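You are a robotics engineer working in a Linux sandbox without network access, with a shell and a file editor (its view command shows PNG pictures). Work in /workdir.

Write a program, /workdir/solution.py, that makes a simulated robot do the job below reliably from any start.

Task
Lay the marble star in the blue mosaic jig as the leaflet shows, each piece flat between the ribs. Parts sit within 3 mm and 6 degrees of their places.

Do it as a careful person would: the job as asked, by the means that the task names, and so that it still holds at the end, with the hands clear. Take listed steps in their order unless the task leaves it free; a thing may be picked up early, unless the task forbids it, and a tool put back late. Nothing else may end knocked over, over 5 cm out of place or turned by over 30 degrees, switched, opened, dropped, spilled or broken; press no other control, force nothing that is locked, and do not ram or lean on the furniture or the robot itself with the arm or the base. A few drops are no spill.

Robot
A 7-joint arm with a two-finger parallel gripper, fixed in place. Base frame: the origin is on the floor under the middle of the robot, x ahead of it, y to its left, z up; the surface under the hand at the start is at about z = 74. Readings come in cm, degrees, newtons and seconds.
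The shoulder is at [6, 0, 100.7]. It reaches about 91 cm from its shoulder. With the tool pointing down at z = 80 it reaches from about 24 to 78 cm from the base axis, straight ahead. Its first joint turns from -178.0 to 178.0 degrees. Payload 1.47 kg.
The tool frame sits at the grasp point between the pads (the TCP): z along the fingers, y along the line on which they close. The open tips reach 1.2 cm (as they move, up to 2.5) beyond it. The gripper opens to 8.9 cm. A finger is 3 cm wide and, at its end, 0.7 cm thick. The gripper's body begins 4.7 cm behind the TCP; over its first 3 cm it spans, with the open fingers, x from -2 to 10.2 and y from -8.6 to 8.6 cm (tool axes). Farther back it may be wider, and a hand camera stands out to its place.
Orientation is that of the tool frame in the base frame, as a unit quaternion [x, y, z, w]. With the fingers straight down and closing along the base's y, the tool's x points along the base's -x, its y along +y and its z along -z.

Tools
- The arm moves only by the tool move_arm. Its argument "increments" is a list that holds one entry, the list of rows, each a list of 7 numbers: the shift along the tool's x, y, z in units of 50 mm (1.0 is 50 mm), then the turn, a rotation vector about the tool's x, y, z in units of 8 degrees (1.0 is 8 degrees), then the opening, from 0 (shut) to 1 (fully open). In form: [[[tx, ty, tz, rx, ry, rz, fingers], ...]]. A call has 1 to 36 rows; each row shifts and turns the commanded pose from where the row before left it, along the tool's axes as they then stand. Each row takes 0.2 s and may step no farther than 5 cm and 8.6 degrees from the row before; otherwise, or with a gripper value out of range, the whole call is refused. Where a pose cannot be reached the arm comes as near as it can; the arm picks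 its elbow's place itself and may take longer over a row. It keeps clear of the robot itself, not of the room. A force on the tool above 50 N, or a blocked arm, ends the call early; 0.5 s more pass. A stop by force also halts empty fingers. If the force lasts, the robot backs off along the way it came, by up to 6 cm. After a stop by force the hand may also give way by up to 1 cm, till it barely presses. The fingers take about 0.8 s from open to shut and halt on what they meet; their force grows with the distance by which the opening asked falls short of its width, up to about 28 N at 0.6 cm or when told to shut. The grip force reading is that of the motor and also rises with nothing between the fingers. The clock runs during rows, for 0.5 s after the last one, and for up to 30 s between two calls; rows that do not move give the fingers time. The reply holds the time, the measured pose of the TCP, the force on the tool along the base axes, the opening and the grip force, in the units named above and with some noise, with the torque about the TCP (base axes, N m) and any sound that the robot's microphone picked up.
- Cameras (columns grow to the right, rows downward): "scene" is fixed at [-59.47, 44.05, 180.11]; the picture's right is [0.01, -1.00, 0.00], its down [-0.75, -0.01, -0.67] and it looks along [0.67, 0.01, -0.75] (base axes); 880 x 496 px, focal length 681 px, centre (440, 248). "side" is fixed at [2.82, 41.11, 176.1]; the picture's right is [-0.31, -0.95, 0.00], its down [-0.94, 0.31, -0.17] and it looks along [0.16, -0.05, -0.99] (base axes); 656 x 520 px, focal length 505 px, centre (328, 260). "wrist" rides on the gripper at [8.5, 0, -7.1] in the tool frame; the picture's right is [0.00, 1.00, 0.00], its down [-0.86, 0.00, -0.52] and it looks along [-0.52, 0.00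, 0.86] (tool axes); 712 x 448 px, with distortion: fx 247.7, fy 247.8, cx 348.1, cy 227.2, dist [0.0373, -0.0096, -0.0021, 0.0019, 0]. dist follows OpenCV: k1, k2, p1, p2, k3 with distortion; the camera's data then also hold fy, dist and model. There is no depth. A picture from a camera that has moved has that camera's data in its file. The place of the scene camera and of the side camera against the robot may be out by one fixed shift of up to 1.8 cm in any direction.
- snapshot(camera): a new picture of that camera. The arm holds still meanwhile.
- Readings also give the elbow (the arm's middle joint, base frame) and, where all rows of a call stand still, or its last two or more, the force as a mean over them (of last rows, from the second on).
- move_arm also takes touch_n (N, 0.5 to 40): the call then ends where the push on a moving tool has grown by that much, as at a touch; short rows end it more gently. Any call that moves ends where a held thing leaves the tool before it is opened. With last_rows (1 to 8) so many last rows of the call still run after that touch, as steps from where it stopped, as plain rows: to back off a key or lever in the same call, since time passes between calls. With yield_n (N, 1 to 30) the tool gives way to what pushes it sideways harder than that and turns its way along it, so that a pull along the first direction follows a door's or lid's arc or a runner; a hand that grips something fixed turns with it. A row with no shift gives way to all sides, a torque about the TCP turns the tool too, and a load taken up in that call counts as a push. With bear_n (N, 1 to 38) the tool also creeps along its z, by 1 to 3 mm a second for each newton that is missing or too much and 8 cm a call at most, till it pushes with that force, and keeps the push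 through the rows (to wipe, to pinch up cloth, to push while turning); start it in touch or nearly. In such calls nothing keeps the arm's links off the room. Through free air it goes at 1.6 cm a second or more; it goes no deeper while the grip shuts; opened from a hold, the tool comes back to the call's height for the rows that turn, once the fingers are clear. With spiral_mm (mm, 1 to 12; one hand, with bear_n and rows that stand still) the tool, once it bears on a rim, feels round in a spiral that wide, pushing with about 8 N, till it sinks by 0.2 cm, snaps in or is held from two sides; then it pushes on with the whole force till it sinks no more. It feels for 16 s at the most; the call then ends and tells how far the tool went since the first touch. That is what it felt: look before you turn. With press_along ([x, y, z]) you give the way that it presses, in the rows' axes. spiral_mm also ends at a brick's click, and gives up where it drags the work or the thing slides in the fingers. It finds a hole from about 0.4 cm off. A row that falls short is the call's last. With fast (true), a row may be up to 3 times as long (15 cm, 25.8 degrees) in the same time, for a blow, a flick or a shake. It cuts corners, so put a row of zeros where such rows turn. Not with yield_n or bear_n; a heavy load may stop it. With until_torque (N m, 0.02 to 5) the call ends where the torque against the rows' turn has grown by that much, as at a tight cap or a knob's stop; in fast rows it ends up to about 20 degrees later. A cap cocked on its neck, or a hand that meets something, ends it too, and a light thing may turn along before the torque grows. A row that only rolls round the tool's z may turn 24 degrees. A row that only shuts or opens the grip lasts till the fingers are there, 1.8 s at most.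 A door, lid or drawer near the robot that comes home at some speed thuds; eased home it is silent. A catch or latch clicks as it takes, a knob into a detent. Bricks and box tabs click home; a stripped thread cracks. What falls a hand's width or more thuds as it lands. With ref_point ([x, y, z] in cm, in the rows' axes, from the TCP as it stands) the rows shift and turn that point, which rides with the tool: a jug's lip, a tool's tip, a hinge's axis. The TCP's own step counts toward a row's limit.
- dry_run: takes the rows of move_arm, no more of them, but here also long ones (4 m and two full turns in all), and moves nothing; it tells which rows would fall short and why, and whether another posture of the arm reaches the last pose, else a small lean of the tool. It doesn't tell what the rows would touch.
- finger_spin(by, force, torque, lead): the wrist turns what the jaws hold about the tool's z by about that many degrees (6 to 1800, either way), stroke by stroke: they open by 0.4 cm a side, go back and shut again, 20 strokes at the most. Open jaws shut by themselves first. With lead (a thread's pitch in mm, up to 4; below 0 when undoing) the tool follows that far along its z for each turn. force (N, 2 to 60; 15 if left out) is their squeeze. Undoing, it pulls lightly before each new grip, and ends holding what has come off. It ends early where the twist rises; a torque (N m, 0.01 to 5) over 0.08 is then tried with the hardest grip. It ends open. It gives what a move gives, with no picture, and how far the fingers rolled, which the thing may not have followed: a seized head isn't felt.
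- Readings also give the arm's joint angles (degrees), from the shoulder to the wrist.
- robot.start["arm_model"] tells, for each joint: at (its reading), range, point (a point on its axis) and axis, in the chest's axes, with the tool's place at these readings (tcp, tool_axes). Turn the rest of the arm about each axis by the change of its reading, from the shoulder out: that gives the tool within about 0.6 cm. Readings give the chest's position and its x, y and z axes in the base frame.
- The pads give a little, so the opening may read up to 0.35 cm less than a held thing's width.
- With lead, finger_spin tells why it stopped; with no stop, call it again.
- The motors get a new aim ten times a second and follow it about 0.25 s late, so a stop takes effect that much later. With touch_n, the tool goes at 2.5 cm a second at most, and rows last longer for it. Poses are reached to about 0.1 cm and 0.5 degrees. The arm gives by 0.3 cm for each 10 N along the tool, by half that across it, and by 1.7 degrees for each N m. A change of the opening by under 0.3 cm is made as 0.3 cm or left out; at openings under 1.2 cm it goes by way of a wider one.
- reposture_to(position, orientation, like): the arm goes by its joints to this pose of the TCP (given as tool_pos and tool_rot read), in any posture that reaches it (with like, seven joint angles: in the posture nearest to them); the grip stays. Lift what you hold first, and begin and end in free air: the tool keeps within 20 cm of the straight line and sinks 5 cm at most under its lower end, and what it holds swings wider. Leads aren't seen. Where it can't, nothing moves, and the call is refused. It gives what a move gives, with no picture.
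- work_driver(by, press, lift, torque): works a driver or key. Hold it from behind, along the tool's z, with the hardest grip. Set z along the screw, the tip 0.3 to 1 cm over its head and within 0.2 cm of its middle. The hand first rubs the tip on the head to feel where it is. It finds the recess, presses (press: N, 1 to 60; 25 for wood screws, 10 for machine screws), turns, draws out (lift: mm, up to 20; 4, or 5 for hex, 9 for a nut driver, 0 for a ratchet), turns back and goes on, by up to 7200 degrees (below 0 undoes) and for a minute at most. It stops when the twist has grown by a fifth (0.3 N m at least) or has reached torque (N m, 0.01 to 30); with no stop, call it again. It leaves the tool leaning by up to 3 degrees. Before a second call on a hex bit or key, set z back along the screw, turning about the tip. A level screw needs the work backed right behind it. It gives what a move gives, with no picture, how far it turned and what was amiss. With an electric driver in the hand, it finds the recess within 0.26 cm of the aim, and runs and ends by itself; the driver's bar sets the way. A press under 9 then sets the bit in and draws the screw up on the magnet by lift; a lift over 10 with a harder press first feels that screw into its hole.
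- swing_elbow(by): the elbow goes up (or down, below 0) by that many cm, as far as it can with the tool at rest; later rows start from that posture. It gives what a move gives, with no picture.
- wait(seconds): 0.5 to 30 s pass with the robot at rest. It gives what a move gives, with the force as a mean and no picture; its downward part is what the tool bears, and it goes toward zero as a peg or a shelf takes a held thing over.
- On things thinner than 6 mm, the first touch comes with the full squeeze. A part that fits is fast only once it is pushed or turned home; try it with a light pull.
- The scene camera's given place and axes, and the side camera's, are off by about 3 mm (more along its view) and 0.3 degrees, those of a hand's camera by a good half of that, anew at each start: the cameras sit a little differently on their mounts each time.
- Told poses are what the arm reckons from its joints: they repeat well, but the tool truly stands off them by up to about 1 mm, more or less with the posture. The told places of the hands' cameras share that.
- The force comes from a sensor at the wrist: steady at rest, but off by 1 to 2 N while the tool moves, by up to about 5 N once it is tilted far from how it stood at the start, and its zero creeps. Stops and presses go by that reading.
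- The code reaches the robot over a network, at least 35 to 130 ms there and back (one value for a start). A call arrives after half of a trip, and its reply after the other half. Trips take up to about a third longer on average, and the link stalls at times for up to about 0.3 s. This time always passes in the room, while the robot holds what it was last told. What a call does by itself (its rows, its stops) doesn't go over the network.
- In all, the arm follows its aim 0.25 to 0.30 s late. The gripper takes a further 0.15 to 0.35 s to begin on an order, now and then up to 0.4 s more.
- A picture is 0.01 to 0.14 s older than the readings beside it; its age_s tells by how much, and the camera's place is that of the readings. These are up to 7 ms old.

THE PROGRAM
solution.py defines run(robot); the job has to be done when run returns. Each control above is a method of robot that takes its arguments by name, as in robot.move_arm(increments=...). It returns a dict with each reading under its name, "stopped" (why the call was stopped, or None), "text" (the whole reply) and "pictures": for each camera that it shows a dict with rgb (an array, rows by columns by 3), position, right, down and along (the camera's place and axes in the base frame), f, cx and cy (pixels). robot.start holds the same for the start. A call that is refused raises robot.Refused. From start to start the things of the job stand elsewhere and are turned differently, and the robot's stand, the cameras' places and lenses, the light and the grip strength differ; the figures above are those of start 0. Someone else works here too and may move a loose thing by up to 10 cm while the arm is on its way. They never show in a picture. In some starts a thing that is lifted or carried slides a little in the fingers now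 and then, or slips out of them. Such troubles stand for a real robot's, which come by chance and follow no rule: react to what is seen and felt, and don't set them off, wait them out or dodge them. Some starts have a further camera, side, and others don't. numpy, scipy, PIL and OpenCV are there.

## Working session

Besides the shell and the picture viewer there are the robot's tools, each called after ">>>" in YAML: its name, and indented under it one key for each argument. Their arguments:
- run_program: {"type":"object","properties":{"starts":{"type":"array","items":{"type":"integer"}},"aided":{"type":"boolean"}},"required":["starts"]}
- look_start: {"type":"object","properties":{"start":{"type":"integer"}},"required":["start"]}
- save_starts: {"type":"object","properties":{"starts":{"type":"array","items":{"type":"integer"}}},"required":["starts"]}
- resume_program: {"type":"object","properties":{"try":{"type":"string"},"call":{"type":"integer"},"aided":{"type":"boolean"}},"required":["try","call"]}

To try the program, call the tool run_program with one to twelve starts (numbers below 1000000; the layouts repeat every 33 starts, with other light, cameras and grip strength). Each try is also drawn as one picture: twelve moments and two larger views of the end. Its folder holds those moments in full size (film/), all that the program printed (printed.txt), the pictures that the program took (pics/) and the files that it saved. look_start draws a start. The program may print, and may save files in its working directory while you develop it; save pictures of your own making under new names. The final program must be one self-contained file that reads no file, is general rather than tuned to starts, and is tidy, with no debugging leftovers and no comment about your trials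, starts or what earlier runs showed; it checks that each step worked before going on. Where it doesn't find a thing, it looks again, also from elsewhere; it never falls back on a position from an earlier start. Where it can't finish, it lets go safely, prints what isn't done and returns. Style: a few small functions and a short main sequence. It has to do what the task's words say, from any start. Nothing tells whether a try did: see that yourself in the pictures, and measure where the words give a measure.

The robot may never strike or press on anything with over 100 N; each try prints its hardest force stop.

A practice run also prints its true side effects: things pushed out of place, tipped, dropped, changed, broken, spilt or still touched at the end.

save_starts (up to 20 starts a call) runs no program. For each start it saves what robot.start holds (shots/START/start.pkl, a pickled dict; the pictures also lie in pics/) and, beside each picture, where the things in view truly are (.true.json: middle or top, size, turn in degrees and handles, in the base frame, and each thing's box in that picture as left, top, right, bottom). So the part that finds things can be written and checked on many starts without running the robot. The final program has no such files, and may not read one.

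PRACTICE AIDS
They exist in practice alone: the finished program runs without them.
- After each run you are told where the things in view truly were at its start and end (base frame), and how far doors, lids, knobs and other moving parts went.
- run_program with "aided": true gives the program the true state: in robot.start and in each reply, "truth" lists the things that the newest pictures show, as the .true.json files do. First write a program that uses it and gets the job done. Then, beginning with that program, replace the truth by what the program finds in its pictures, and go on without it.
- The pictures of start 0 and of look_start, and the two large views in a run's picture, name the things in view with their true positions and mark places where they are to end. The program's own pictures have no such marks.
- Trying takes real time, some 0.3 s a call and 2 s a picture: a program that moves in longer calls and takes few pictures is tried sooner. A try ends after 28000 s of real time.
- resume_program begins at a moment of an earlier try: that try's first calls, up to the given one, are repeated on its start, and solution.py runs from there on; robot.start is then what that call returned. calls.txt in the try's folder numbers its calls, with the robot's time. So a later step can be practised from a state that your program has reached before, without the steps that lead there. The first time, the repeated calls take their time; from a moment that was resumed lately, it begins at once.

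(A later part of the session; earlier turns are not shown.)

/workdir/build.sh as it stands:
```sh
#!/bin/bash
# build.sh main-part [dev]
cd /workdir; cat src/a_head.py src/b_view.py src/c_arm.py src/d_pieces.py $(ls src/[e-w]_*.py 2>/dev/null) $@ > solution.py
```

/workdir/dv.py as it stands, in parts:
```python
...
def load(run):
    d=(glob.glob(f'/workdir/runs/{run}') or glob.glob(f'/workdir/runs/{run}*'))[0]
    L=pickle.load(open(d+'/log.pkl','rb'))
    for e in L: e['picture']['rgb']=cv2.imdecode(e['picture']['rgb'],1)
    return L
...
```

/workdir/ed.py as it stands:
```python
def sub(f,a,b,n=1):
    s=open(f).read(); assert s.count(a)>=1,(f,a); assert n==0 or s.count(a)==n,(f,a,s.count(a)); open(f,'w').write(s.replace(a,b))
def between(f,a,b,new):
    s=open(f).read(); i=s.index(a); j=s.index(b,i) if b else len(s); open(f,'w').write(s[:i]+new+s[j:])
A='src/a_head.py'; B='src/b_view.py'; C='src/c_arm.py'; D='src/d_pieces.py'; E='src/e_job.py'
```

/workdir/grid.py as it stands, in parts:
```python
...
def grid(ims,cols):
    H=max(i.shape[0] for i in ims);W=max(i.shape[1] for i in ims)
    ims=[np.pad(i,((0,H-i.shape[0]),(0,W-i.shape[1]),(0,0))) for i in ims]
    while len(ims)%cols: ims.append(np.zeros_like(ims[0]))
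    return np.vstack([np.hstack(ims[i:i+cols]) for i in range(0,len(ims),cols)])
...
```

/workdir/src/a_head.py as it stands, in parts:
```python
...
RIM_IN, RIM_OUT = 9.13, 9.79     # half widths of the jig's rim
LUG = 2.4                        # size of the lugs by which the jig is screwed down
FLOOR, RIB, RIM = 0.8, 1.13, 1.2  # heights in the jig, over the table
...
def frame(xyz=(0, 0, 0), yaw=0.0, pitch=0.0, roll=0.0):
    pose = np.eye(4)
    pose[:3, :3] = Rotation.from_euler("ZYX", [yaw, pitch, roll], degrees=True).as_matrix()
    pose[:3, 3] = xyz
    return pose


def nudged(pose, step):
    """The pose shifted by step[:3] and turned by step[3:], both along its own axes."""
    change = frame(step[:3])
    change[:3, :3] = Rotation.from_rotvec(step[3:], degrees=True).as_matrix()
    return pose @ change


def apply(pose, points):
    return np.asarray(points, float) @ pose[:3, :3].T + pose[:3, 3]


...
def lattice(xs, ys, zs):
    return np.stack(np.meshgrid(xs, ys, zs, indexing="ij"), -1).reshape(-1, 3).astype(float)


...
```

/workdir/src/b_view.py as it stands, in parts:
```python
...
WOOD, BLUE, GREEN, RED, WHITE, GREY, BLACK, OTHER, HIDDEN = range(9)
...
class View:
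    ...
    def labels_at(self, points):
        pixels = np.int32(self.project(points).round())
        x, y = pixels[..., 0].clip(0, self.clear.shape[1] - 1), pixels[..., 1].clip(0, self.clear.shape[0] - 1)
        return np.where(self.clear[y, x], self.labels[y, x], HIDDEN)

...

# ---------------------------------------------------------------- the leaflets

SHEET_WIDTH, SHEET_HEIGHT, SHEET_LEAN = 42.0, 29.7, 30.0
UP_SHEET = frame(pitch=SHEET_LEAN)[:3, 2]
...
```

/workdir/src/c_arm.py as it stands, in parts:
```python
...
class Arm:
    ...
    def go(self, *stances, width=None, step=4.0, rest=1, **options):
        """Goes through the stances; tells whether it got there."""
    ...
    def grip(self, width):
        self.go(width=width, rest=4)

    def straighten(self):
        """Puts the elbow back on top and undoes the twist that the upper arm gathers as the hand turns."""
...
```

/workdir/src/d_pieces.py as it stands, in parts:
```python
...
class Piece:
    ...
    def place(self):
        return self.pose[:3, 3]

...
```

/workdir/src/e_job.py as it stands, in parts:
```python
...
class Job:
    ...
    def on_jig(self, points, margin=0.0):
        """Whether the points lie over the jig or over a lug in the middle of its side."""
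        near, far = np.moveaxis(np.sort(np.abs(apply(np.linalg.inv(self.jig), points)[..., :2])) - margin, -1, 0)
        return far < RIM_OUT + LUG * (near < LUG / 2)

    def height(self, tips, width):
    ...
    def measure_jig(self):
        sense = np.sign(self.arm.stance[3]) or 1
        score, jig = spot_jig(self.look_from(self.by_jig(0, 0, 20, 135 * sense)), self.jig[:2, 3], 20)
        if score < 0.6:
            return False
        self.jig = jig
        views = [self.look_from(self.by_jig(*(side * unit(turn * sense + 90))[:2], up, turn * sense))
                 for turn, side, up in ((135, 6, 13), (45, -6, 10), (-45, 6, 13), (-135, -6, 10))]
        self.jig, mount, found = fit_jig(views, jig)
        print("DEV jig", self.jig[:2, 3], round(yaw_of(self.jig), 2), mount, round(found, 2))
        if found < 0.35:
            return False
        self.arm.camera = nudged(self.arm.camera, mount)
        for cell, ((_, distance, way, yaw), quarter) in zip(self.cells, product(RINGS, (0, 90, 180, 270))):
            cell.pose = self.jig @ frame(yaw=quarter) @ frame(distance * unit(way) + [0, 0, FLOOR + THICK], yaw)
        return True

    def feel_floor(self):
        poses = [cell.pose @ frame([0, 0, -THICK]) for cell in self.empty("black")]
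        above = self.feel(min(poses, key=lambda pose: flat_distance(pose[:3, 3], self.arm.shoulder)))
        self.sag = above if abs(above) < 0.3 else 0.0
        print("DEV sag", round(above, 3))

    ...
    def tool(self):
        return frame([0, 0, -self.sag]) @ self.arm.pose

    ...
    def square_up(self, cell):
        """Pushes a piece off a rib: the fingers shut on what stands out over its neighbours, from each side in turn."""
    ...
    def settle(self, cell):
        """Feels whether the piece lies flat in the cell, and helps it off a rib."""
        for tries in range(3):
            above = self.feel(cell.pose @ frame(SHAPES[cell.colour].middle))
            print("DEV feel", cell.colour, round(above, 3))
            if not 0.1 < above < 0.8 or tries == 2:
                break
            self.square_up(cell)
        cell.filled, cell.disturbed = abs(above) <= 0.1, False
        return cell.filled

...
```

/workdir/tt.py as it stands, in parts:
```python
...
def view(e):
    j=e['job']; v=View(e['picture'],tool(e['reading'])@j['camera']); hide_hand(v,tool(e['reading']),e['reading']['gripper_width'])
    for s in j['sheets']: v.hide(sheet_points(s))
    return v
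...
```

```bash
cd /workdir && for r in runs/012_* runs/013_*; do python - $r <<'E'
import sys,re,numpy as np
T=open(sys.argv[1]+'/out.txt').read()
f=[float(x) for x in re.findall(r'feel \w+ (\S+)',T)]; f=np.array(f); f=f[abs(f)<.2]
M=[l for l in open(sys.argv[1]+'/moves.txt') if 'feel_floor/feel/sink' in l][0]
print(sys.argv[1][5:],re.findall(r'sag (\S+)',T),f.mean().round(3),f.std().round(3),f.min(),f.max(),re.search(r'\[[^]]*\] w\S+ g\S+ F\[[^]]*\]',M).group(0))
E
done; grep -e feel/sink runs/013_start14/moves.txt | cut -c1-130 | head -5; grep feel_floor/feel/sink runs/013_start14/moves.txt
cat > t_pb.py <<'E'
from tt import *
ims=[]
for run,n in (('013_start9',28),('013_start9',191),('013_start10',98),('013_start10',215),('013_start12',99),('013_start15',26),('013_start16',208),('013_start18',88),('013_start9',104),('013_start9',267)):
    E=[e for e in load(run+'/') if e['n']<=n]; e=E[-1]; v=view(e)
    im=img(e,(200,60,500,330)); lab=v.labels[60:330,200:500]
    cv2.putText(im,run[4:],(3,30),0,0.45,(0,255,255),1)
    pal=np.uint8([(120,180,220),(255,0,0),(0,200,0),(0,0,255),(255,255,255),(128,128,128),(0,0,0),(255,0,255),(0,0,0)])
    ims.append(np.vstack([im,pal[lab][::2,::2].repeat(1,0)[:, :].repeat(2,1).repeat(2,0)[:270,:300]]))
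cv2.imwrite('v/a.png',grid(ims,5))
E
python t_pb.py
```

```text
012_start2 ['-0.037'] -0.013 0.012 -0.03 0.01 [39.43, 36.6, 77.19] w0.0 g22.5 F[0.0, -0.1, 0.7]
012_start6 ['0.063'] 0.001 0.008 -0.01 0.02 [35.99, 40.24, 77.29] w0.0 g19.7 F[-0.2, 0.1, 0.2]
012_start7 ['0.023'] -0.021 0.011 -0.04 0.01 [48.84, 7.96, 77.25] w0.0 g22.6 F[-0.1, -0.1, 0.3]
012_start8 ['-0.027'] -0.014 0.012 -0.03 0.01 [36.02, 33.14, 77.2] w0.0 g18.3 F[0.0, 0.5, 0.0]
013_start10 ['0.033'] -0.016 0.012 -0.04 0.0 [48.87, 13.01, 77.26] w0.0 g19.7 F[-0.2, 0.1, 0.5]
013_start11 ['-0.007'] 0.019 0.007 0.01 0.03 [48.89, 7.99, 77.22] w0.0 g21.1 F[-0.2, 0.1, 0.6]
013_start12 ['-0.037'] -0.035 0.018 -0.07 -0.01 [43.75, 12.88, 77.19] w0.0 g22.4 F[0.2, 0.1, -0.1]
013_start13 ['0.043'] -0.028 0.011 -0.05 0.0 [43.87, -2.0, 77.27] w0.0 g17.9 F[0.0, 0.1, 0.2]
013_start14 ['-0.017'] -0.078 0.016 -0.11 -0.04 [48.84, 12.93, 77.21] w0.0 g21.7 F[0.1, -0.4, 0.4]
013_start15 ['0.033'] -0.022 0.013 -0.06 0.0 [48.87, 8.04, 77.26] w0.0 g19.9 F[-0.1, 0.2, -0.1]
013_start16 ['0.043'] -0.02 0.011 -0.04 0.0 [48.85, 12.92, 77.27] w0.0 g19.6 F[-0.4, -0.5, 0.1]
013_start17 ['0.003'] 0.0 0.012 -0.03 0.02 [48.86, 7.97, 77.23] w0.0 g22.7 F[-0.1, 0.1, 0.4]
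013_start18 ['0.023'] -0.004 0.014 -0.02 0.03 [43.11, 33.18, 77.25] w0.0 g17.8 F[0.3, 0.2, 0.2]
013_start9 ['-0.007'] -0.009 0.011 -0.03 0.01 [39.56, 29.62, 77.22] w0.0 g22.5 F[0.0, -0.3, 0.4]
21 feel_floor/feel/sink 42.0 [48.84, 12.93, 77.21] w0.0 g21.7 F[0.1, -0.4, 0.4] [ 70  26 -52 132  35  37  -8] stopped in row 12: t
37 bring/settle/feel/sink 67.9 [57.27, 14.84, 78.94] w0.0 g20.7 F[-0.1, -0.5, 0.2] [ 45  30 -31 112  23  43  68] stopped in row 12
53 bring/settle/feel/sink 94.6 [60.01, 21.35, 78.93] w0.0 g21.2 F[0.4, -0.5, -0.2] [ 26  34  -5 101   4  46  -3] stopped in row 14
68 bring/settle/feel/sink 120.4 [53.48, 24.09, 78.94] w0.0 g20.7 F[0.2, -0.3, -0.4] [ 38  26 -12 114   8  40  89] stopped in row 1
83 bring/settle/feel/sink 146.9 [50.74, 17.64, 78.94] w0.0 g20.4 F[0.1, -0.4, 0.3] [ 22  18  -1 126   0  36  -1] stopped in row 13
21 feel_floor/feel/sink 42.0 [48.84, 12.93, 77.21] w0.0 g21.7 F[0.1, -0.4, 0.4] [ 70  26 -52 132  35  37  -8] stopped in row 12: the force on the tool changed by as much as was asked; the commanded pose now lies on the row's line, as far along as the tool got 
```

View /workdir/v/a.png

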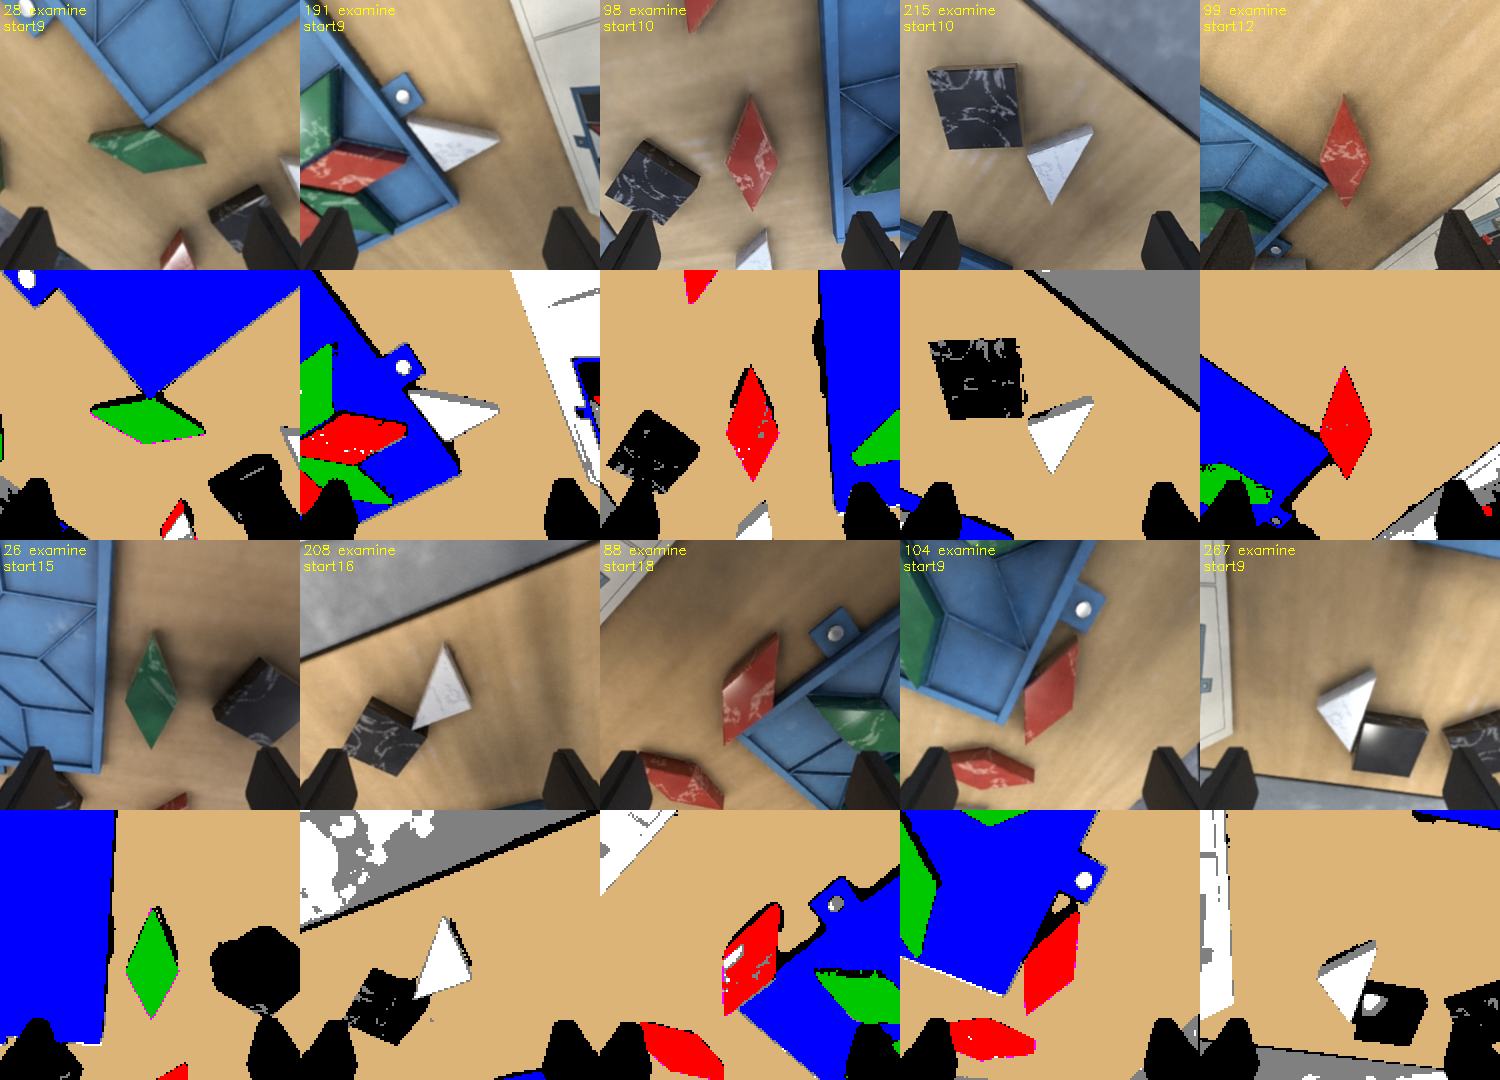

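```bash
cd /workdir && python - <<'E'
from ed import *
sub(E,'''        """Whether the points lie over the jig or over a lug in the middle of its side."""
        near, far = np.moveaxis(np.sort(np.abs(apply(np.linalg.inv(self.jig), points)[..., :2])) - margin, -1, 0)
        return far < RIM_OUT + LUG * (near < LUG / 2)
''','''        """Whether the points lie over the jig or over one of its two lugs."""
        x, y, _ = np.moveaxis(np.abs(apply(np.linalg.inv(self.jig), points)) - margin, -1, 0)
        return (y < RIM_OUT) & (x < RIM_OUT + LUG * (y < LUG / 2))
''')
sub(E,'''        self.arm.camera = nudged(self.arm.camera, mount)
''','''        self.arm.camera = nudged(self.arm.camera, mount)
        self.jig = max((self.jig, self.jig @ frame(yaw=90)), key=lambda jig: lug_share(views, jig))
        print("DEV lugs", lug_share(views, self.jig), lug_share(views, self.jig @ frame(yaw=90)))
''')
sub(B,'''

# ---------------------------------------------------------------- the leaflets''','''

def lug_share(views, jig):
    """How much blue there is where the lugs should be, at both ends of the jig's x axis."""
    out = RIM_OUT + LUG * np.linspace(0.3, 0.9, 4)
    points = apply(jig, lattice(np.r_[out, -out], LUG * np.linspace(-0.4, 0.4, 5), [FLOOR]))
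    return np.mean([view.labels_at(points) == BLUE for view in views])


# ---------------------------------------------------------------- the leaflets''')
sub(E,'''            if not 0.1 < above < 0.8 or tries == 2:
                break
            self.square_up(cell)
        cell.filled, cell.disturbed = abs(above) <= 0.1, False
''','''            if not 0.12 < above < 0.8 or tries == 2:
                break
            self.square_up(cell)
        cell.filled, cell.disturbed = -0.25 < above <= 0.12, False
        self.sag += 0.3 * above * cell.filled
''')
sub(E,'''    def feel_floor(self):
''','''    def feel_floor(self):
        self.arm.straighten()
''')
E
cat > src/x_drop.py <<'E'
_carry=Job.carry
_rng=np.random.default_rng()
_dropped=[0]
def carry(self,grip,place,turn):
    done=sum(c.filled for c in self.cells)
    if not grip.exact or not self.on_jig(np.r_[place[:2],74]) or done<_dropped[0]: return _carry(self,grip,place,turn)
    _dropped[0]=done+1
    way=np.r_[place[:2]-self.arm.place[:2],0]; way/=np.linalg.norm(way)
    spot=np.r_[place[:2],0]-way*_rng.uniform(0,9)+np.r_[_rng.normal(size=2)*1.5,0]
    t=np.clip(turn+_rng.normal()*30,-170,170)
    if not _carry(self,grip,spot-way*4,t): return False
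    self.arm.go(self.arm.stance+np.r_[way*9,0,0],width=self.arm.width+1.8,step=2.2,rest=0)
    print('DEV DROP',grip.piece.colour,done)
    return False
Job.carry=carry
E
./build.sh src/z_dev.py src/x_drop.py && python -c "import solution"
cat > rep2.py <<'E'
import sys,glob,re
for pat in sys.argv[1:]:
  for d in sorted(glob.glob(f'runs/{pat}*'),key=lambda d:(d[:8],len(d),d)):
    T=open(d+'/out.txt').read().splitlines(); print('==',d[5:]); s=''
    for l in T:
        w=l.replace('DEV ','').split(); k=w[1]
        if k=='DROP': print(s); s=f'{w[0]} {w[2]}:'
        elif k=='examine': s+=' e-' if 'None' in l else ' e'+(lambda n:f'{n[5]-75.8:.1f}/{n[7]:.0f}' if n[5]>75.81 else '')([float(x) for x in re.findall(r'-?\d+\.?\d*',l.split(']',1)[1])])
        elif k=='plan': s+=' NOGRIP' if 'None' in l else '' if 'True' in l else ' p'+l.split(',')[-3].strip()
        elif k=='take': s+=' FAIL'
        elif k=='feel': s+=' ok' if abs(float(w[-1]))<.12 else f' f{w[-1]}'
        elif k in('survey','rake','putback'): s+=' '+{'survey':'SURVEY','rake':'rake','putback':'pb'}[k]
        elif k in('Stopped:','Not','The'): s+=' | '+l
        s=s[:260]
    print(s.replace(' ok ok ok',' ok3'))
E
```

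```text
(no output)
```

>>> run_program:
  starts: [19,20,21,22,24,25]
  aided: true

```text
start 19: the program ran to its end; ended at 1475 s after 654 calls; force stops 0; side effects: none; picture: runs/014_start19/film.png
truly, at the start (base frame, cm): green marble diamond middle [26.5, 9.9, 74.9], turned 68.0 degrees; red marble diamond middle [45.8, 21.6, 74.9], turned 1.0 degrees; green marble diamond middle [47.1, -11.8, 74.9], turned 17.0 degrees; red marble diamond middle [60.9, 21.2, 74.9], turned -11.0 degrees; green marble diamond middle [61.1, -9.6, 74.9], turned -44.0 degrees; red marble diamond middle [34.5, -11.4, 74.9], turned -174.0 degrees; green marble diamond middle [34.4, -4.1, 74.9], turned 166.0 degrees; red marble diamond middle [36.3, 8.3, 74.9], turned -28.0 degrees; white marble triangle middle [34.6, 20.6, 74.9], turned 95.0 degrees; white marble triangle middle [31.6, -20.6, 74.9], turned -156.0 degrees; white marble triangle middle [62.6, 12.2, 74.9], turned -60.0 degrees; white marble triangle middle [48.3, -22.5, 74.9], turned -50.0 degrees; black marble square middle [32.0, 28.5, 74.9], turned 104.0 degrees; black marble square middle [39.1, -21.1, 74.9], turned -80.0 degrees; black marble square middle [47.4, 29.4, 74.9], turned 46.0 degrees; black marble square middle [60.9, -20.0, 74.9], turned -101.0 degrees
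truly, at the end (base frame, cm): green marble diamond middle [48.5, 9.1, 75.7], turned 112.0 degrees; red marble diamond middle [55.0, 2.5, 75.7], turned -22.0 degrees; green marble diamond middle [45.8, 2.6, 75.7], turned 22.0 degrees; red marble diamond middle [48.5, 0.0, 75.7], turned -113.0 degrees; green marble diamond middle [52.3, -0.2, 75.7], turned -67.0 degrees; red marble diamond middle [52.3, 9.1, 75.7], turned -112.0 degrees; green marble diamond middle [55.0, 6.5, 75.7], turned -157.0 degrees; red marble diamond middle [45.6, 6.5, 75.7], turned -23.0 degrees; white marble triangle middle [57.8, 4.5, 75.7], turned 0.0 degrees; white marble triangle middle [43.0, 4.4, 75.7], turned -180.0 degrees; white marble triangle middle [55.4, 18.4, 75.2], turned -38.0 degrees; white marble triangle middle [50.4, -2.8, 75.7], turned -90.0 degrees; black marble square middle [32.0, 28.5, 74.9], turned 104.0 degrees; black marble square middle [39.1, -21.1, 74.9], turned -80.0 degrees; black marble square middle [47.4, 29.4, 74.9], turned 46.0 degrees; black marble square middle [60.9, -20.0, 74.9], turned -101.0 degrees

start 20: the program ran to its end; ended at 1115 s after 501 calls; force stops 0; side effects: none; picture: runs/014_start20/film.png
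truly, at the start (base frame, cm): green marble diamond middle [15.0, 48.7, 74.9], turned 56.0 degrees; red marble diamond middle [21.6, 57.6, 74.9], turned 49.0 degrees; green marble diamond middle [42.3, 35.8, 74.9], turned 42.0 degrees; red marble diamond middle [31.3, 64.4, 74.9], turned 22.0 degrees; green marble diamond middle [54.7, 44.6, 74.9], turned 69.0 degrees; red marble diamond middle [33.4, 27.1, 74.9], turned 41.0 degrees; green marble diamond middle [25.0, 35.4, 74.9], turned -6.0 degrees; red marble diamond middle [17.8, 41.3, 74.9], turned -150.0 degrees; white marble triangle middle [10.1, 58.5, 74.9], turned -162.0 degrees; white marble triangle middle [37.4, 21.6, 74.9], turned 149.0 degrees; white marble triangle middle [24.6, 73.4, 74.9], turned 8.0 degrees; white marble triangle middle [55.5, 30.9, 74.9], turned -171.0 degrees; black marble square middle [7.0, 51.5, 74.9], turned -44.0 degrees; black marble square middle [47.4, 24.0, 74.9], turned -128.0 degrees; black marble square middle [17.9, 67.4, 74.9], turned -47.0 degrees; black marble square middle [63.2, 38.0, 74.9], turned -150.0 degrees
truly, at the end (base frame, cm): green marble diamond middle [31.4, 51.3, 75.7], turned -22.0 degrees; red marble diamond middle [40.6, 51.3, 75.7], turned 22.0 degrees; green marble diamond middle [37.9, 54.0, 75.7], turned 68.0 degrees; red marble diamond middle [26.3, 33.9, 75.7], turned 21.0 degrees; green marble diamond middle [34.1, 44.8, 75.7], turned 67.0 degrees; red marble diamond middle [31.4, 47.6, 75.7], turned 22.0 degrees; green marble diamond middle [40.4, 47.6, 75.7], turned -23.0 degrees; red marble diamond middle [34.1, 54.0, 75.7], turned 113.0 degrees; white marble triangle middle [10.1, 58.5, 74.9], turned -162.0 degrees; white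 marble triangle middle [37.4, 21.6, 74.9], turned 149.0 degrees; white marble triangle middle [24.6, 73.4, 74.9], turned 8.0 degrees; white marble triangle middle [55.5, 30.9, 74.9], turned -171.0 degrees; black marble square middle [7.0, 51.5, 74.9], turned -44.0 degrees; black marble square middle [47.4, 24.0, 74.9], turned -128.0 degrees; black marble square middle [17.9, 67.4, 74.9], turned -47.0 degrees; black marble square middle [63.2, 38.0, 74.9], turned -150.0 degrees

start 21: the program ran to its end; ended at 822 s after 306 calls; force stops 0; side effects: none; picture: runs/014_start21/film.png
truly, at the start (base frame, cm): green marble diamond middle [5.7, 48.3, 74.9], turned 41.0 degrees; red marble diamond middle [15.1, 56.9, 74.9], turned 37.0 degrees; green marble diamond middle [39.7, 39.3, 74.9], turned 10.0 degrees; red marble diamond middle [23.6, 65.3, 74.9], turned 43.0 degrees; green marble diamond middle [46.9, 50.1, 74.9], turned 159.0 degrees; red marble diamond middle [26.5, 27.1, 74.9], turned 37.0 degrees; green marble diamond middle [19.9, 30.0, 74.9], turned 48.0 degrees; red marble diamond middle [14.0, 38.0, 74.9], turned 122.0 degrees; white marble triangle middle [4.5, 60.9, 74.9], turned 162.0 degrees; white marble triangle middle [34.6, 17.1, 74.9], turned 104.0 degrees; white marble triangle middle [21.0, 73.0, 74.9], turned -4.0 degrees; white marble triangle middle [47.3, 31.2, 74.9], turned -51.0 degrees; black marble square middle [-1.1, 52.0, 74.9], turned 95.0 degrees; black marble square middle [39.6, 26.3, 74.9], turned -72.0 degrees; black marble square middle [12.0, 64.7, 74.9], turned -47.0 degrees; black marble square middle [52.4, 39.4, 74.9], turned 26.0 degrees
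truly, at the end (base frame, cm): green marble diamond middle [32.6, 48.1, 76.6], turned -7.0 degrees; red marble diamond middle [15.1, 56.9, 74.9], turned 37.0 degrees; green marble diamond middle [30.9, 54.0, 75.7], turned 68.0 degrees; red marble diamond middle [23.6, 65.3, 74.9], turned 43.0 degrees; green marble diamond middle [27.0, 44.8, 75.7], turned 68.0 degrees; red marble diamond middle [26.5, 27.1, 74.9], turned 37.0 degrees; green marble diamond middle [24.4, 51.3, 75.7], turned -22.0 degrees; red marble diamond middle [14.0, 38.0, 74.9], turned 122.0 degrees; white marble triangle middle [4.5, 60.9, 74.9], turned 162.0 degrees; white marble triangle middle [34.6, 17.1, 74.9], turned 104.0 degrees; white marble triangle middle [21.0, 73.0, 74.9], turned -4.0 degrees; white marble triangle middle [47.3, 31.2, 74.9], turned -51.0 degrees; black marble square middle [-1.1, 52.0, 74.9], turned 95.0 degrees; black marble square middle [39.6, 26.3, 74.9], turned -72.0 degrees; black marble square middle [12.0, 64.7, 74.9], turned -47.0 degrees; black marble square middle [52.4, 39.4, 74.9], turned 26.0 degrees

start 22: the program ran to its end; ended at 792 s after 308 calls; force stops 0; side effects: none; picture: runs/014_start22/film.png
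truly, at the start (base frame, cm): green marble diamond middle [16.9, 44.8, 74.9], turned 37.0 degrees; red marble diamond middle [30.6, 57.8, 74.9], turned 59.0 degrees; green marble diamond middle [48.0, 34.1, 74.9], turned 43.0 degrees; red marble diamond middle [40.3, 65.5, 74.9], turned -80.0 degrees; green marble diamond middle [61.3, 46.2, 74.9], turned -33.0 degrees; red marble diamond middle [40.2, 24.0, 74.9], turned 47.0 degrees; green marble diamond middle [32.1, 26.7, 74.9], turned -126.0 degrees; red marble diamond middle [24.0, 38.7, 74.9], turned -82.0 degrees; white marble triangle middle [16.0, 55.6, 74.9], turned 116.0 degrees; white marble triangle middle [44.8, 14.8, 74.9], turned -8.0 degrees; white marble triangle middle [25.3, 72.5, 74.9], turned -113.0 degrees; white marble triangle middle [57.6, 38.6, 74.9], turned -38.0 degrees; black marble square middle [8.4, 48.3, 74.9], turned -45.0 degrees; black marble square middle [50.6, 24.1, 74.9], turned -52.0 degrees; black marble square middle [20.3, 63.3, 74.9], turned 139.0 degrees; black marble square middle [72.4, 49.5, 74.9], turned 22.0 degrees
truly, at the end (base frame, cm): green marble diamond middle [41.5, 50.4, 75.7], turned -112.0 degrees; red marble diamond middle [30.6, 57.8, 74.9], turned 59.0 degrees; green marble diamond middle [37.7, 41.3, 75.7], turned 68.0 degrees; red marble diamond middle [40.3, 65.5, 74.9], turned -80.0 degrees; green marble diamond middle [44.2, 44.0, 75.7], turned -22.0 degrees; red marble diamond middle [40.2, 24.0, 74.9], turned 47.0 degrees; green marble diamond middle [34.6, 44.6, 76.6], turned 33.0 degrees; red marble diamond middle [24.0, 38.7, 74.9], turned -82.0 degrees; white marble triangle middle [16.0, 55.6, 74.9], turned 116.0 degrees; white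 marble triangle middle [44.8, 14.8, 74.9], turned -8.0 degrees; white marble triangle middle [25.3, 72.5, 74.9], turned -113.0 degrees; white marble triangle middle [57.6, 38.6, 74.9], turned -38.0 degrees; black marble square middle [8.4, 48.3, 74.9], turned -45.0 degrees; black marble square middle [50.6, 24.1, 74.9], turned -52.0 degrees; black marble square middle [20.3, 63.3, 74.9], turned 139.0 degrees; black marble square middle [72.4, 49.5, 74.9], turned 22.0 degrees

start 24: the program ran to its end; ended at 1630 s after 767 calls; force stops 0; side effects: none; picture: runs/014_start24/film.png
truly, at the start (base frame, cm): green marble diamond middle [41.0, 20.2, 74.9], turned 82.0 degrees; red marble diamond middle [49.2, 23.7, 74.9], turned -104.0 degrees; green marble diamond middle [45.9, -11.5, 74.9], turned 0.0 degrees; red marble diamond middle [52.9, 34.4, 74.9], turned -30.0 degrees; green marble diamond middle [62.1, -8.3, 74.9], turned -174.0 degrees; red marble diamond middle [32.7, -14.4, 74.9], turned 175.0 degrees; green marble diamond middle [31.7, 0.8, 74.9], turned -45.0 degrees; red marble diamond middle [31.4, 11.2, 74.9], turned 5.0 degrees; white marble triangle middle [63.1, 14.5, 74.9], turned 80.0 degrees; white marble triangle middle [32.3, -20.6, 74.9], turned 77.0 degrees; white marble triangle middle [62.6, 25.2, 74.9], turned 124.0 degrees; white marble triangle middle [53.2, -22.2, 74.9], turned -178.0 degrees; black marble square middle [30.6, 19.6, 74.9], turned -63.0 degrees; black marble square middle [44.2, -18.5, 74.9], turned -75.0 degrees; black marble square middle [34.9, 34.0, 74.9], turned 135.0 degrees; black marble square middle [61.2, -16.0, 74.9], turned -4.0 degrees
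truly, at the end (base frame, cm): green marble diamond middle [52.3, -0.1, 75.7], turned 112.0 degrees; red marble diamond middle [48.6, 0.1, 75.7], turned -113.0 degrees; green marble diamond middle [45.7, 2.6, 75.7], turned 23.0 degrees; red marble diamond middle [55.1, 2.5, 75.7], turned -23.0 degrees; green marble diamond middle [55.0, 6.4, 75.7], turned -158.0 degrees; red marble diamond middle [45.8, 6.4, 75.7], turned 157.0 degrees; green marble diamond middle [48.5, 9.0, 75.7], turned -67.0 degrees; red marble diamond middle [52.3, 9.1, 75.7], turned -113.0 degrees; white marble triangle middle [50.4, -2.7, 75.7], turned -90.0 degrees; white marble triangle middle [57.8, 4.6, 75.7], turned 0.0 degrees; white marble triangle middle [50.4, 11.7, 75.7], turned 90.0 degrees; white marble triangle middle [43.1, 4.5, 75.7], turned -179.0 degrees; black marble square middle [56.9, 11.0, 75.7], turned -90.0 degrees; black marble square middle [43.9, 11.1, 75.7], turned 0.0 degrees; black marble square middle [56.9, -2.0, 75.7], turned 90.0 degrees; black marble square middle [43.9, -2.0, 75.7], turned -91.0 degrees

start 25: the program ran to its end; ended at 865 s after 392 calls; force stops 0; side effects: none; picture: runs/014_start25/film.png
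truly, at the start (base frame, cm): green marble diamond middle [33.9, 14.5, 74.9], turned -6.0 degrees; red marble diamond middle [44.7, 14.2, 74.9], turned -1.0 degrees; green marble diamond middle [49.8, -14.4, 74.9], turned -2.0 degrees; red marble diamond middle [55.9, 13.9, 74.9], turned 0.0 degrees; green marble diamond middle [61.5, -16.2, 74.9], turned -88.0 degrees; red marble diamond middle [31.7, -15.8, 74.9], turned -5.0 degrees; green marble diamond middle [32.4, -4.3, 74.9], turned 59.0 degrees; red marble diamond middle [33.1, 6.9, 74.9], turned 157.0 degrees; white marble triangle middle [41.0, 23.2, 74.9], turned -88.0 degrees; white marble triangle middle [30.9, -25.4, 74.9], turned 155.0 degrees; white marble triangle middle [60.9, 25.2, 74.9], turned 179.0 degrees; white marble triangle middle [50.9, -24.0, 74.9], turned 5.0 degrees; black marble square middle [31.7, 21.6, 74.9], turned -106.0 degrees; black marble square middle [41.0, -23.7, 74.9], turned 125.0 degrees; black marble square middle [50.0, 21.3, 74.9], turned 15.0 degrees; black marble square middle [66.4, -26.1, 74.9], turned -113.0 degrees
truly, at the end (base frame, cm): green marble diamond middle [45.7, -2.5, 75.7], turned -157.0 degrees; red marble diamond middle [44.7, 14.2, 74.9], turned -1.0 degrees; green marble diamond middle [52.4, -5.2, 75.7], turned -69.0 degrees; red marble diamond middle [55.9, 13.9, 74.9], turned 0.0 degrees; green marble diamond middle [48.0, -6.4, 76.6], turned -117.0 degrees; red marble diamond middle [31.7, -15.8, 74.9], turned -5.0 degrees; green marble diamond middle [48.5, 4.1, 75.7], turned 113.0 degrees; red marble diamond middle [33.1, 6.9, 74.9], turned 157.0 degrees; white marble triangle middle [41.0, 23.2, 74.9], turned -88.0 degrees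; white marble triangle middle [30.9, -25.4, 74.9], turned 155.0 degrees; white marble triangle middle [60.9, 25.2, 74.9], turned 179.0 degrees; white marble triangle middle [50.9, -24.0, 74.9], turned 5.0 degrees; black marble square middle [31.7, 21.6, 74.9], turned -106.0 degrees; black marble square middle [41.0, -23.7, 74.9], turned 125.0 degrees; black marble square middle [50.0, 21.3, 74.9], turned 15.0 degrees; black marble square middle [66.4, -26.1, 74.9], turned -113.0 degrees
```

```bash
cd /workdir && python rep2.py 014; grep -h lugs runs/014*/out.txt
```

```text
== 014_start19
 SURVEY e
[35] green: e1.0/3 p1.1 pb e e ok e
[87] green: e1.0/9 p1.1 pb e ok e
[129] green: e1.0/3 p1.1 pb e ok e
[168] green: e1.9/3 p1.1 pb e ok ok e
[212] red: e1.1/4 p1.1 pb e ok e
[254] red: e2.8/6 p1.1 pb e ok e
[293] red: e2.7/1 p1.1 pb e ok e
[335] red: e2.7/2 p1.1 pb e ok ok ok ok ok ok ok ok e p1.1 pb e
[403] white: e1.7/9 e1.5/19 p0.98 pb e- SURVEY e ok e
[458] white: e ok e
[484] white: e e p1.1 pb e ok e- SURVEY e- e- e- SURVEY e- e1.4/8 e2.9/2 e- e2.6/5 e1.6/10 e- e2.7/2 e e- e- e- SURVEY e- e- e- SURVEY e- e- SURVEY | [652] Stopped: a white triangle could not be laid | [654] Not laid: 1 white triangle(s), 4 black square(s)
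== 014_start20
 SURVEY e
[31] green: e1.1/2 p1.1 pb e ok e
[69] green: e1.2/2 p1.1 pb e ok e
[107] green: e1.9/5 e2.0/14 p1.1 pb e ok e
[149] green: e1.4/5 p1.1 pb e FAIL e FAIL e p1.1 pb e ok ok e
[222] red: e1.4/10 e1.7/21 p1.0 FAIL e1.6/13 p0.63 pb e FAIL e ok e FAIL e p1.1 pb e e
[301] red: e1.6/19 e1.9/15 p1.1 pb e e ok e- e
[352] red: e- SURVEY e- SURVEY e0.8/19 p0.82 pb e ok e- e- SURVEY e- e- SURVEY e- e- SURVEY e2.4/2 e0.6/16 e- SURVEY e- e- | [499] Stopped: a red diamond could not be found | [501] Not laid: 1 red diamond(s), 4 white triangle(s), 4 black square(s)
== 014_start21
 SURVEY e
[30] green: e1.1/0 p1.1 pb e ok e
[70] green: e1.1/1 p1.1 pb e ok e
[108] green: e1.5/11 p1.1 pb e ok e
[146] green: e1.5/12 p1.1 FAIL e- e- SURVEY SURVEY e- SURVEY e- e FAIL e- SURVEY e FAIL e- SURVEY e- SURVEY e- SURVEY SURVEY e FAIL | [304] Stopped: a green diamond could not be laid | [306] Not laid: 1 green diamond(s), 4 red diamond(s), 4 white triangle(s), 
== 014_start22
 SURVEY e
[31] green: e1.1/1 p1.1 pb e ok e
[69] green: e- SURVEY e NOGRIP rake e ok e
[116] green: e1.2/1 e1.2/1 p1.1 pb e ok e- SURVEY e- e- SURVEY e0.7/22 NOGRIP e1.4/29 p0.49 pb e
[207] green: e- SURVEY e FAIL e- SURVEY e- SURVEY e- e- SURVEY e- SURVEY e FAIL | [306] Stopped: a green diamond could not be laid | [308] Not laid: 1 green diamond(s), 4 red diamond(s), 4 white triangle(s), 4 black square(s)
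== 014_start24
 SURVEY e
[35] green: e1.3/3 p1.1 pb e ok e
[73] green: e1.3/1 p1.1 pb e ok e
[111] green: e ok e
[137] green: e1.3/2 e1.1/6 p1.1 pb e ok ok e
[187] red: e ok e
[213] red: e2.5/4 p1.1 pb e ok e
[252] red: e2.5/4 p1.1 pb e ok e
[290] red: e2.7/2 p1.1 pb e ok ok ok ok ok ok ok e
[345] white: e e p1.1 pb e ok e
[389] white: e p1.1 pb e ok e
[427] white: e0.4/11 e p1.1 pb e ok e
[470] white: e2.7/2 p1.1 pb e ok ok ok ok ok ok ok e
[524] black: e- SURVEY e ok e
[564] black: e- SURVEY e ok e- e- SURVEY e- e0.8/6 p1.1 pb e
[637] black: e1.9/19 p1.1 pb e ok e- e- e- e- e- SURVEY e0.6/15 p1.1 pb e
[722] black: e0.7/20 p1.1 pb e ok3 ok3 | [767] The star is laid.
== 014_start25
 SURVEY e FAIL e e
[46] green: e1.1/2 e1.2/2 p1.1 pb e1.2/5 p1.1 pb e ok e
[97] green: e1.0/4 p1.1 pb e ok e
[139] green: e- SURVEY e pb e pb e pb e ok e- SURVEY e- e0.8/19 p1.1 FAIL e p1.1 FAIL e1.2/30 p1.1 FAIL e0.4/6 p1.1 FAIL e- e- SURVEY e FAIL e FAIL e- SURVEY e p1.1 FAIL e p1.1 FAIL | [390] Stopped: a green diamond could not be laid | [392] Not laid: 1 green d
[12] DEV lugs 0.49375 0.0
[12] DEV lugs 0.3625 0.0
[12] DEV lugs 0.3625 0.0
[12] DEV lugs 0.39375 0.0
[12] DEV lugs 0.5 0.0
[12] DEV lugs 0.3875 0.0
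```

```bash
cd /workdir && cat > t_dr.py <<'E'
from tt import *
import sys
ims=[]
for a in sys.argv[1:]:
    run,n=a.split(':'); n=int(n)
    E=[e for e in load(run+'/') if e['n']>n][:2]
    for e in E:
        im=img(e,(170,40,540,340)); cv2.putText(im,run[4:],(3,30),0,0.45,(0,255,255),1); ims.append(im)
    T=tool(e['reading'])[:3,3]
    print(a,T,[(t['name'][:5],t['centre'],t['tilt']) for t in e['truth'] if 'marble' in t['name'] and (t['tilt']>3 or min(abs(t['centre'][2]-z) for z in (74.9,75.7))>.15)])
cv2.imwrite('v/a.png',grid(ims,4))
E
python t_dr.py 014_start21:146 014_start21:156 014_start22:69 014_start22:207 014_start25:139 014_start20:352 014_start19:484 014_start24:524; sed -n '/\[146\] DEV DROP/,+8p' runs/014_start21/out.txt | cut -c1-200
```

```text
014_start21:146 [33.25 47.2  85.06] [('green', [32.5, 47.8, 76.5], 38)]
014_start21:156 [31.79 47.94 86.08] [('green', [32.6, 48.1, 76.6], 90)]
014_start22:69 [37.73 44.46 85.09] [('green', [35.7, 43.4, 76.6], 44)]
014_start22:207 [35.37 45.13 85.1 ] [('green', [34.6, 44.6, 76.6], 90)]
014_start25:139 [48.6  -4.95 85.07] [('green', [47.9, -5.5, 76.6], 90)]
014_start20:352 [31.32 40.18 85.11] [('red m', [26.3, 33.9, 75.7], 90), ('red m', [29.9, 37.8, 75.7], 37), ('red m', [34.1, 54.0, 75.7], 180)]
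014_start19:484 [40.2   1.72 85.06] [('white', [37.5, 0.5, 75.0], 6), ('white', [55.4, 18.4, 75.2], 90)]
014_start24:524 [46.2  -3.25 85.12] [('black', [48.3, -5.3, 76.9], 41)]
[146] DEV DROP green 3
[146] DEV stray [33.29 47.14]
[150] DEV examine green [33.29 47.14 76.4 ] (array([31.82, 47.93, 77.35]), 172.9, 12, 0.55)
[150] DEV plan (-180.0, array([-1., -0.]), 1.1, 4.61, False)
[153] DEV grip 2.37 0.1 [-0.1, -0.1, 0.1] depth 1.1
[153] DEV take failed 1.1
[159] DEV examine green [31.82 47.93 77.35] None
[163] DEV examine green [42.17 13.88 75.8 ] None
[176] DEV survey [('w', 47.0, 31.0, 76.0, 0.97), ('w', 35.0, 17.0, 76.0, 0.93), ('w', 5.0, 61.0, 76.0, 0.92), ('r', 15.0, 57.0, 76.0, 0.9), ('r', 14.0, 38.0, 76.0, 0.89), ('w', 21.0, 73.0, 76.0, 0.88)
```

View /workdir/v/a.png

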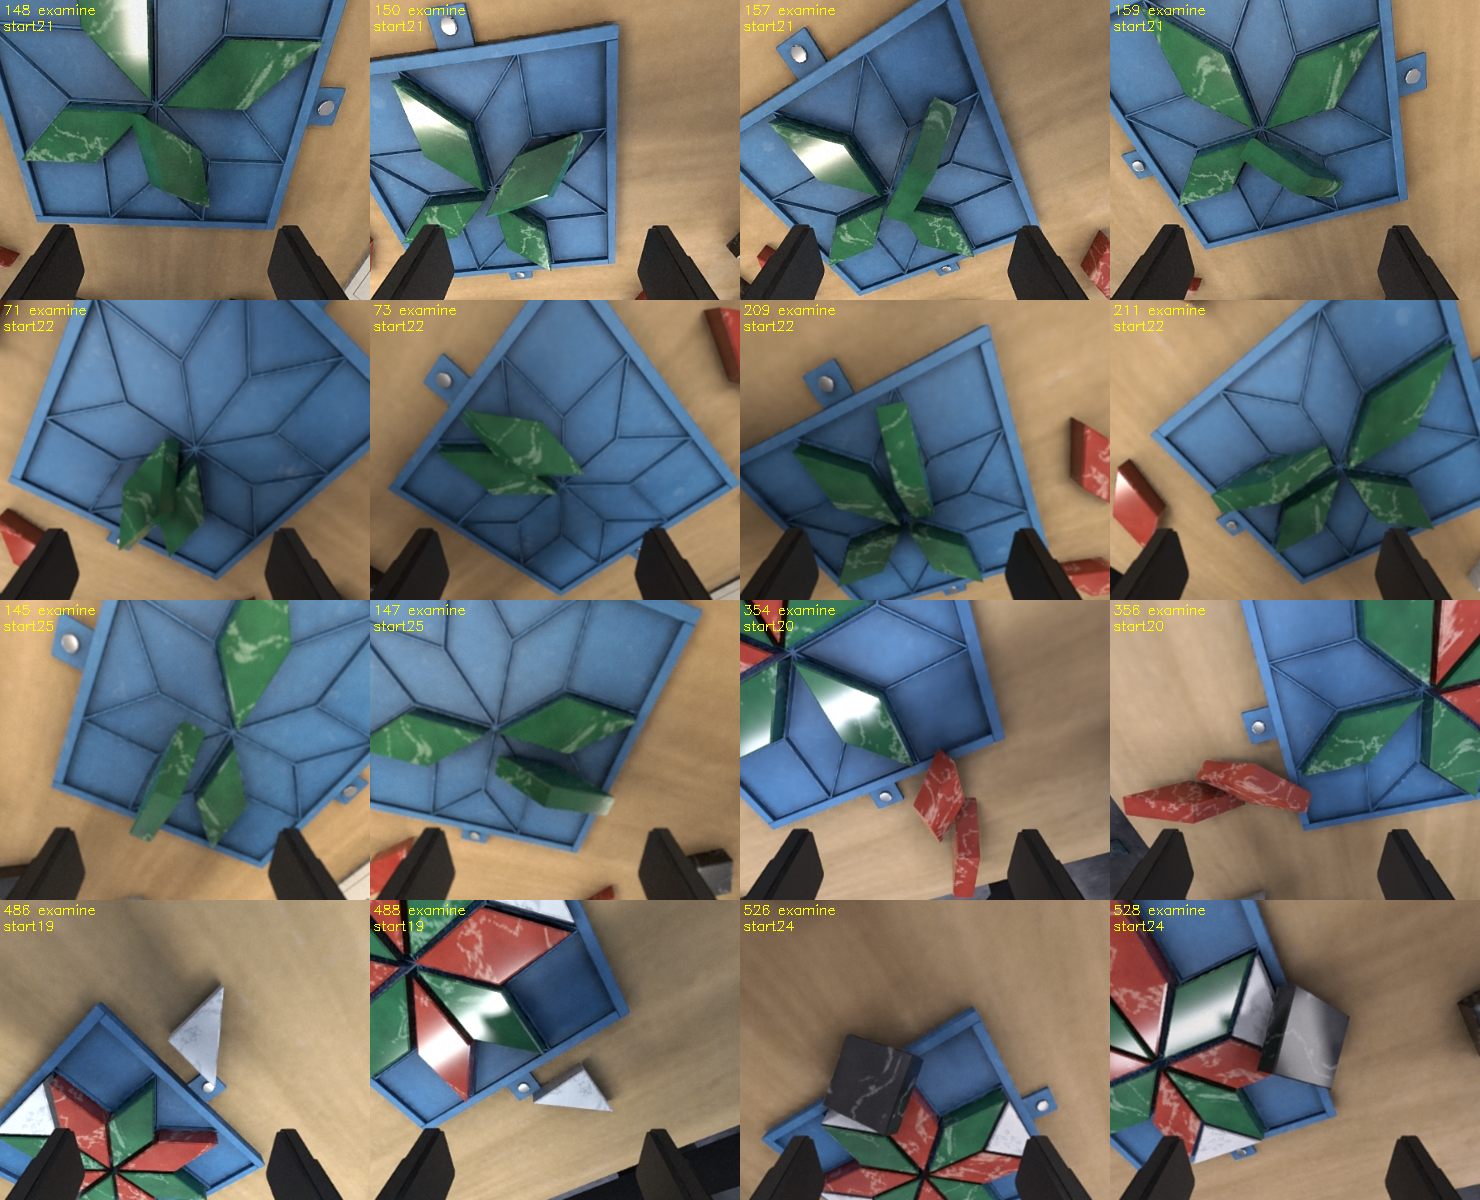

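```bash
cd /workdir && cat t_det2.py | head -40; python - <<'E'
from tt import *
L=load('014_start21/')
e=[e for e in L if e['n']==157][0]
print([t for t in e['truth'] if t.get('tilt',0)>5][0]); print([(t['name'],t['centre'],t.get('size')) for t in L[8]['truth'] if 'marble ' not in t['name'] or 'bar' in t['name']])
E
grep -B2 'take failed' runs/014_start2[125]/out.txt | grep plan -B0 | wc -l; grep -h -B3 'take failed' runs/014_start2[125]/out.txt | grep examine | cut -c1-130
```

```text
from t_det import *
PAL=np.uint8([(90,170,220),(255,100,0),(0,160,0),(0,0,255),(255,255,255),(140,140,140),(0,0,0),(255,0,255),(60,60,0)])
def tool(r):
    p=frame(r['tool_pos']); p[:3,:3]=Rotation.from_quat(r['tool_rot']).as_matrix(); return p
def lab(v): return PAL[np.where(v.clear,v.labels,8)]
def mask_on(im,v):
    cs=cv2.findContours(v.clear,cv2.RETR_LIST,1)[0]; cv2.drawContours(im,cs,-1,(0,255,255),1); return im
if __name__=='__main__':
    ims=[]
    for i in range(33):
        s=pickle.load(open(f'shots/{i}/start.pkl','rb')); T=json.load(open(f'shots/{i}/pics/000_scene.true.json'))['things']
        c=np.load(f'v/j{i}.npy')[:2,3]
        v=View(s['pictures']['wrist']); hide_hand(v,tool(s),8.88); t0=time.time()
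        G=spot_pieces([v],list(SHAPES),c,40)
        im=s['pictures']['wrist']['rgb'][:,:,::-1].copy(); o=[]
        for p in G:
            d=min(flat_distance(t['centre'],p.place) for t in T if t['name'].startswith(p.colour))
            o.append((d<0.8,round(float(p.score),2),p.colour[0]))
            draw(im,v,p.shape,p.pose,(0,255,0) if d<.8 else (0,0,255))
        vis=sum(likeness(v,t['name'].split()[0],tpose(t)) is not None for t in T)
        print(i,round(time.time()-t0,1),vis,sum(a for a,*_ in o),sorted(b for a,*b in o if a)[:3],sorted(b for a,*b in o if not a)[-3:])
        if i in(3,5): ims+=[mask_on(im,v),lab(v)]
    cv2.imwrite('v/a.png',grid(ims,2))
{'name': 'green marble diamond', 'centre': [32.6, 48.1, 76.6], 'size': [8.9, 3.7, 1.8], 'yaw': -7.0, 'tilt': 90, 'foot_top_z': [73.6, 79.6]}
[]
27
[150] DEV examine green [33.29 47.14 76.4 ] (array([31.82, 47.93, 77.35]), 172.9, 12, 0.55)
[206] DEV examine green [42.13 14.06 75.8 ] (array([42.05, 13.76, 75.8 ]), 71.9, 0, 0.49)
[232] DEV examine green [42.22 14.03 75.8 ] (array([42.51, 13.81, 75.8 ]), 84.2, 0, 0.48)
[299] DEV examine green [42.25 14.07 75.8 ] (array([42.44, 14.08, 75.8 ]), 77.5, 0, 0.46)
[227] DEV examine green [52.88 10.87 75.8 ] (array([52.75, 10.55, 75.8 ]), 75.6, 0, 0.46)
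[27] DEV examine green [ 49.76 -14.53  75.8 ] (array([ 49.89, -14.6 ,  75.8 ]), 177.7, 0, 0.87)
[289] DEV examine green [ 34.61 -34.9   75.8 ] (array([ 34.64, -35.09,  76.64]), 34.6, 19, 0.54)
[298] DEV examine green [ 34.64 -35.09  76.64] (array([ 35.25, -34.81,  75.8 ]), 32.6, 0, 0.45)
[307] DEV examine green [ 35.25 -34.81  75.8 ] (array([ 34.96, -35.22,  76.97]), 40.4, 30, 0.52)
[316] DEV examine green [ 34.96 -35.22  76.97] (array([ 33.84, -35.01,  76.22]), 25.8, 6, 0.49)
[340] DEV examine green [ 34.83 -34.32  76.22] (array([ 34.7 , -34.82,  75.8 ]), 32.9, 0, 0.45)
[350] DEV examine green [ 34.7  -34.82  75.8 ] (array([ 34.95, -35.42,  75.8 ]), 39.9, 0, 0.46)
[375] DEV examine green [ 35.37 -35.21  75.8 ] (array([ 34.96, -35.33,  75.8 ]), 41.9, 0, 0.46)
[385] DEV examine green [ 34.96 -35.33  75.8 ] (array([ 34.99, -35.29,  75.8 ]), 41.8, 0, 0.49)
```

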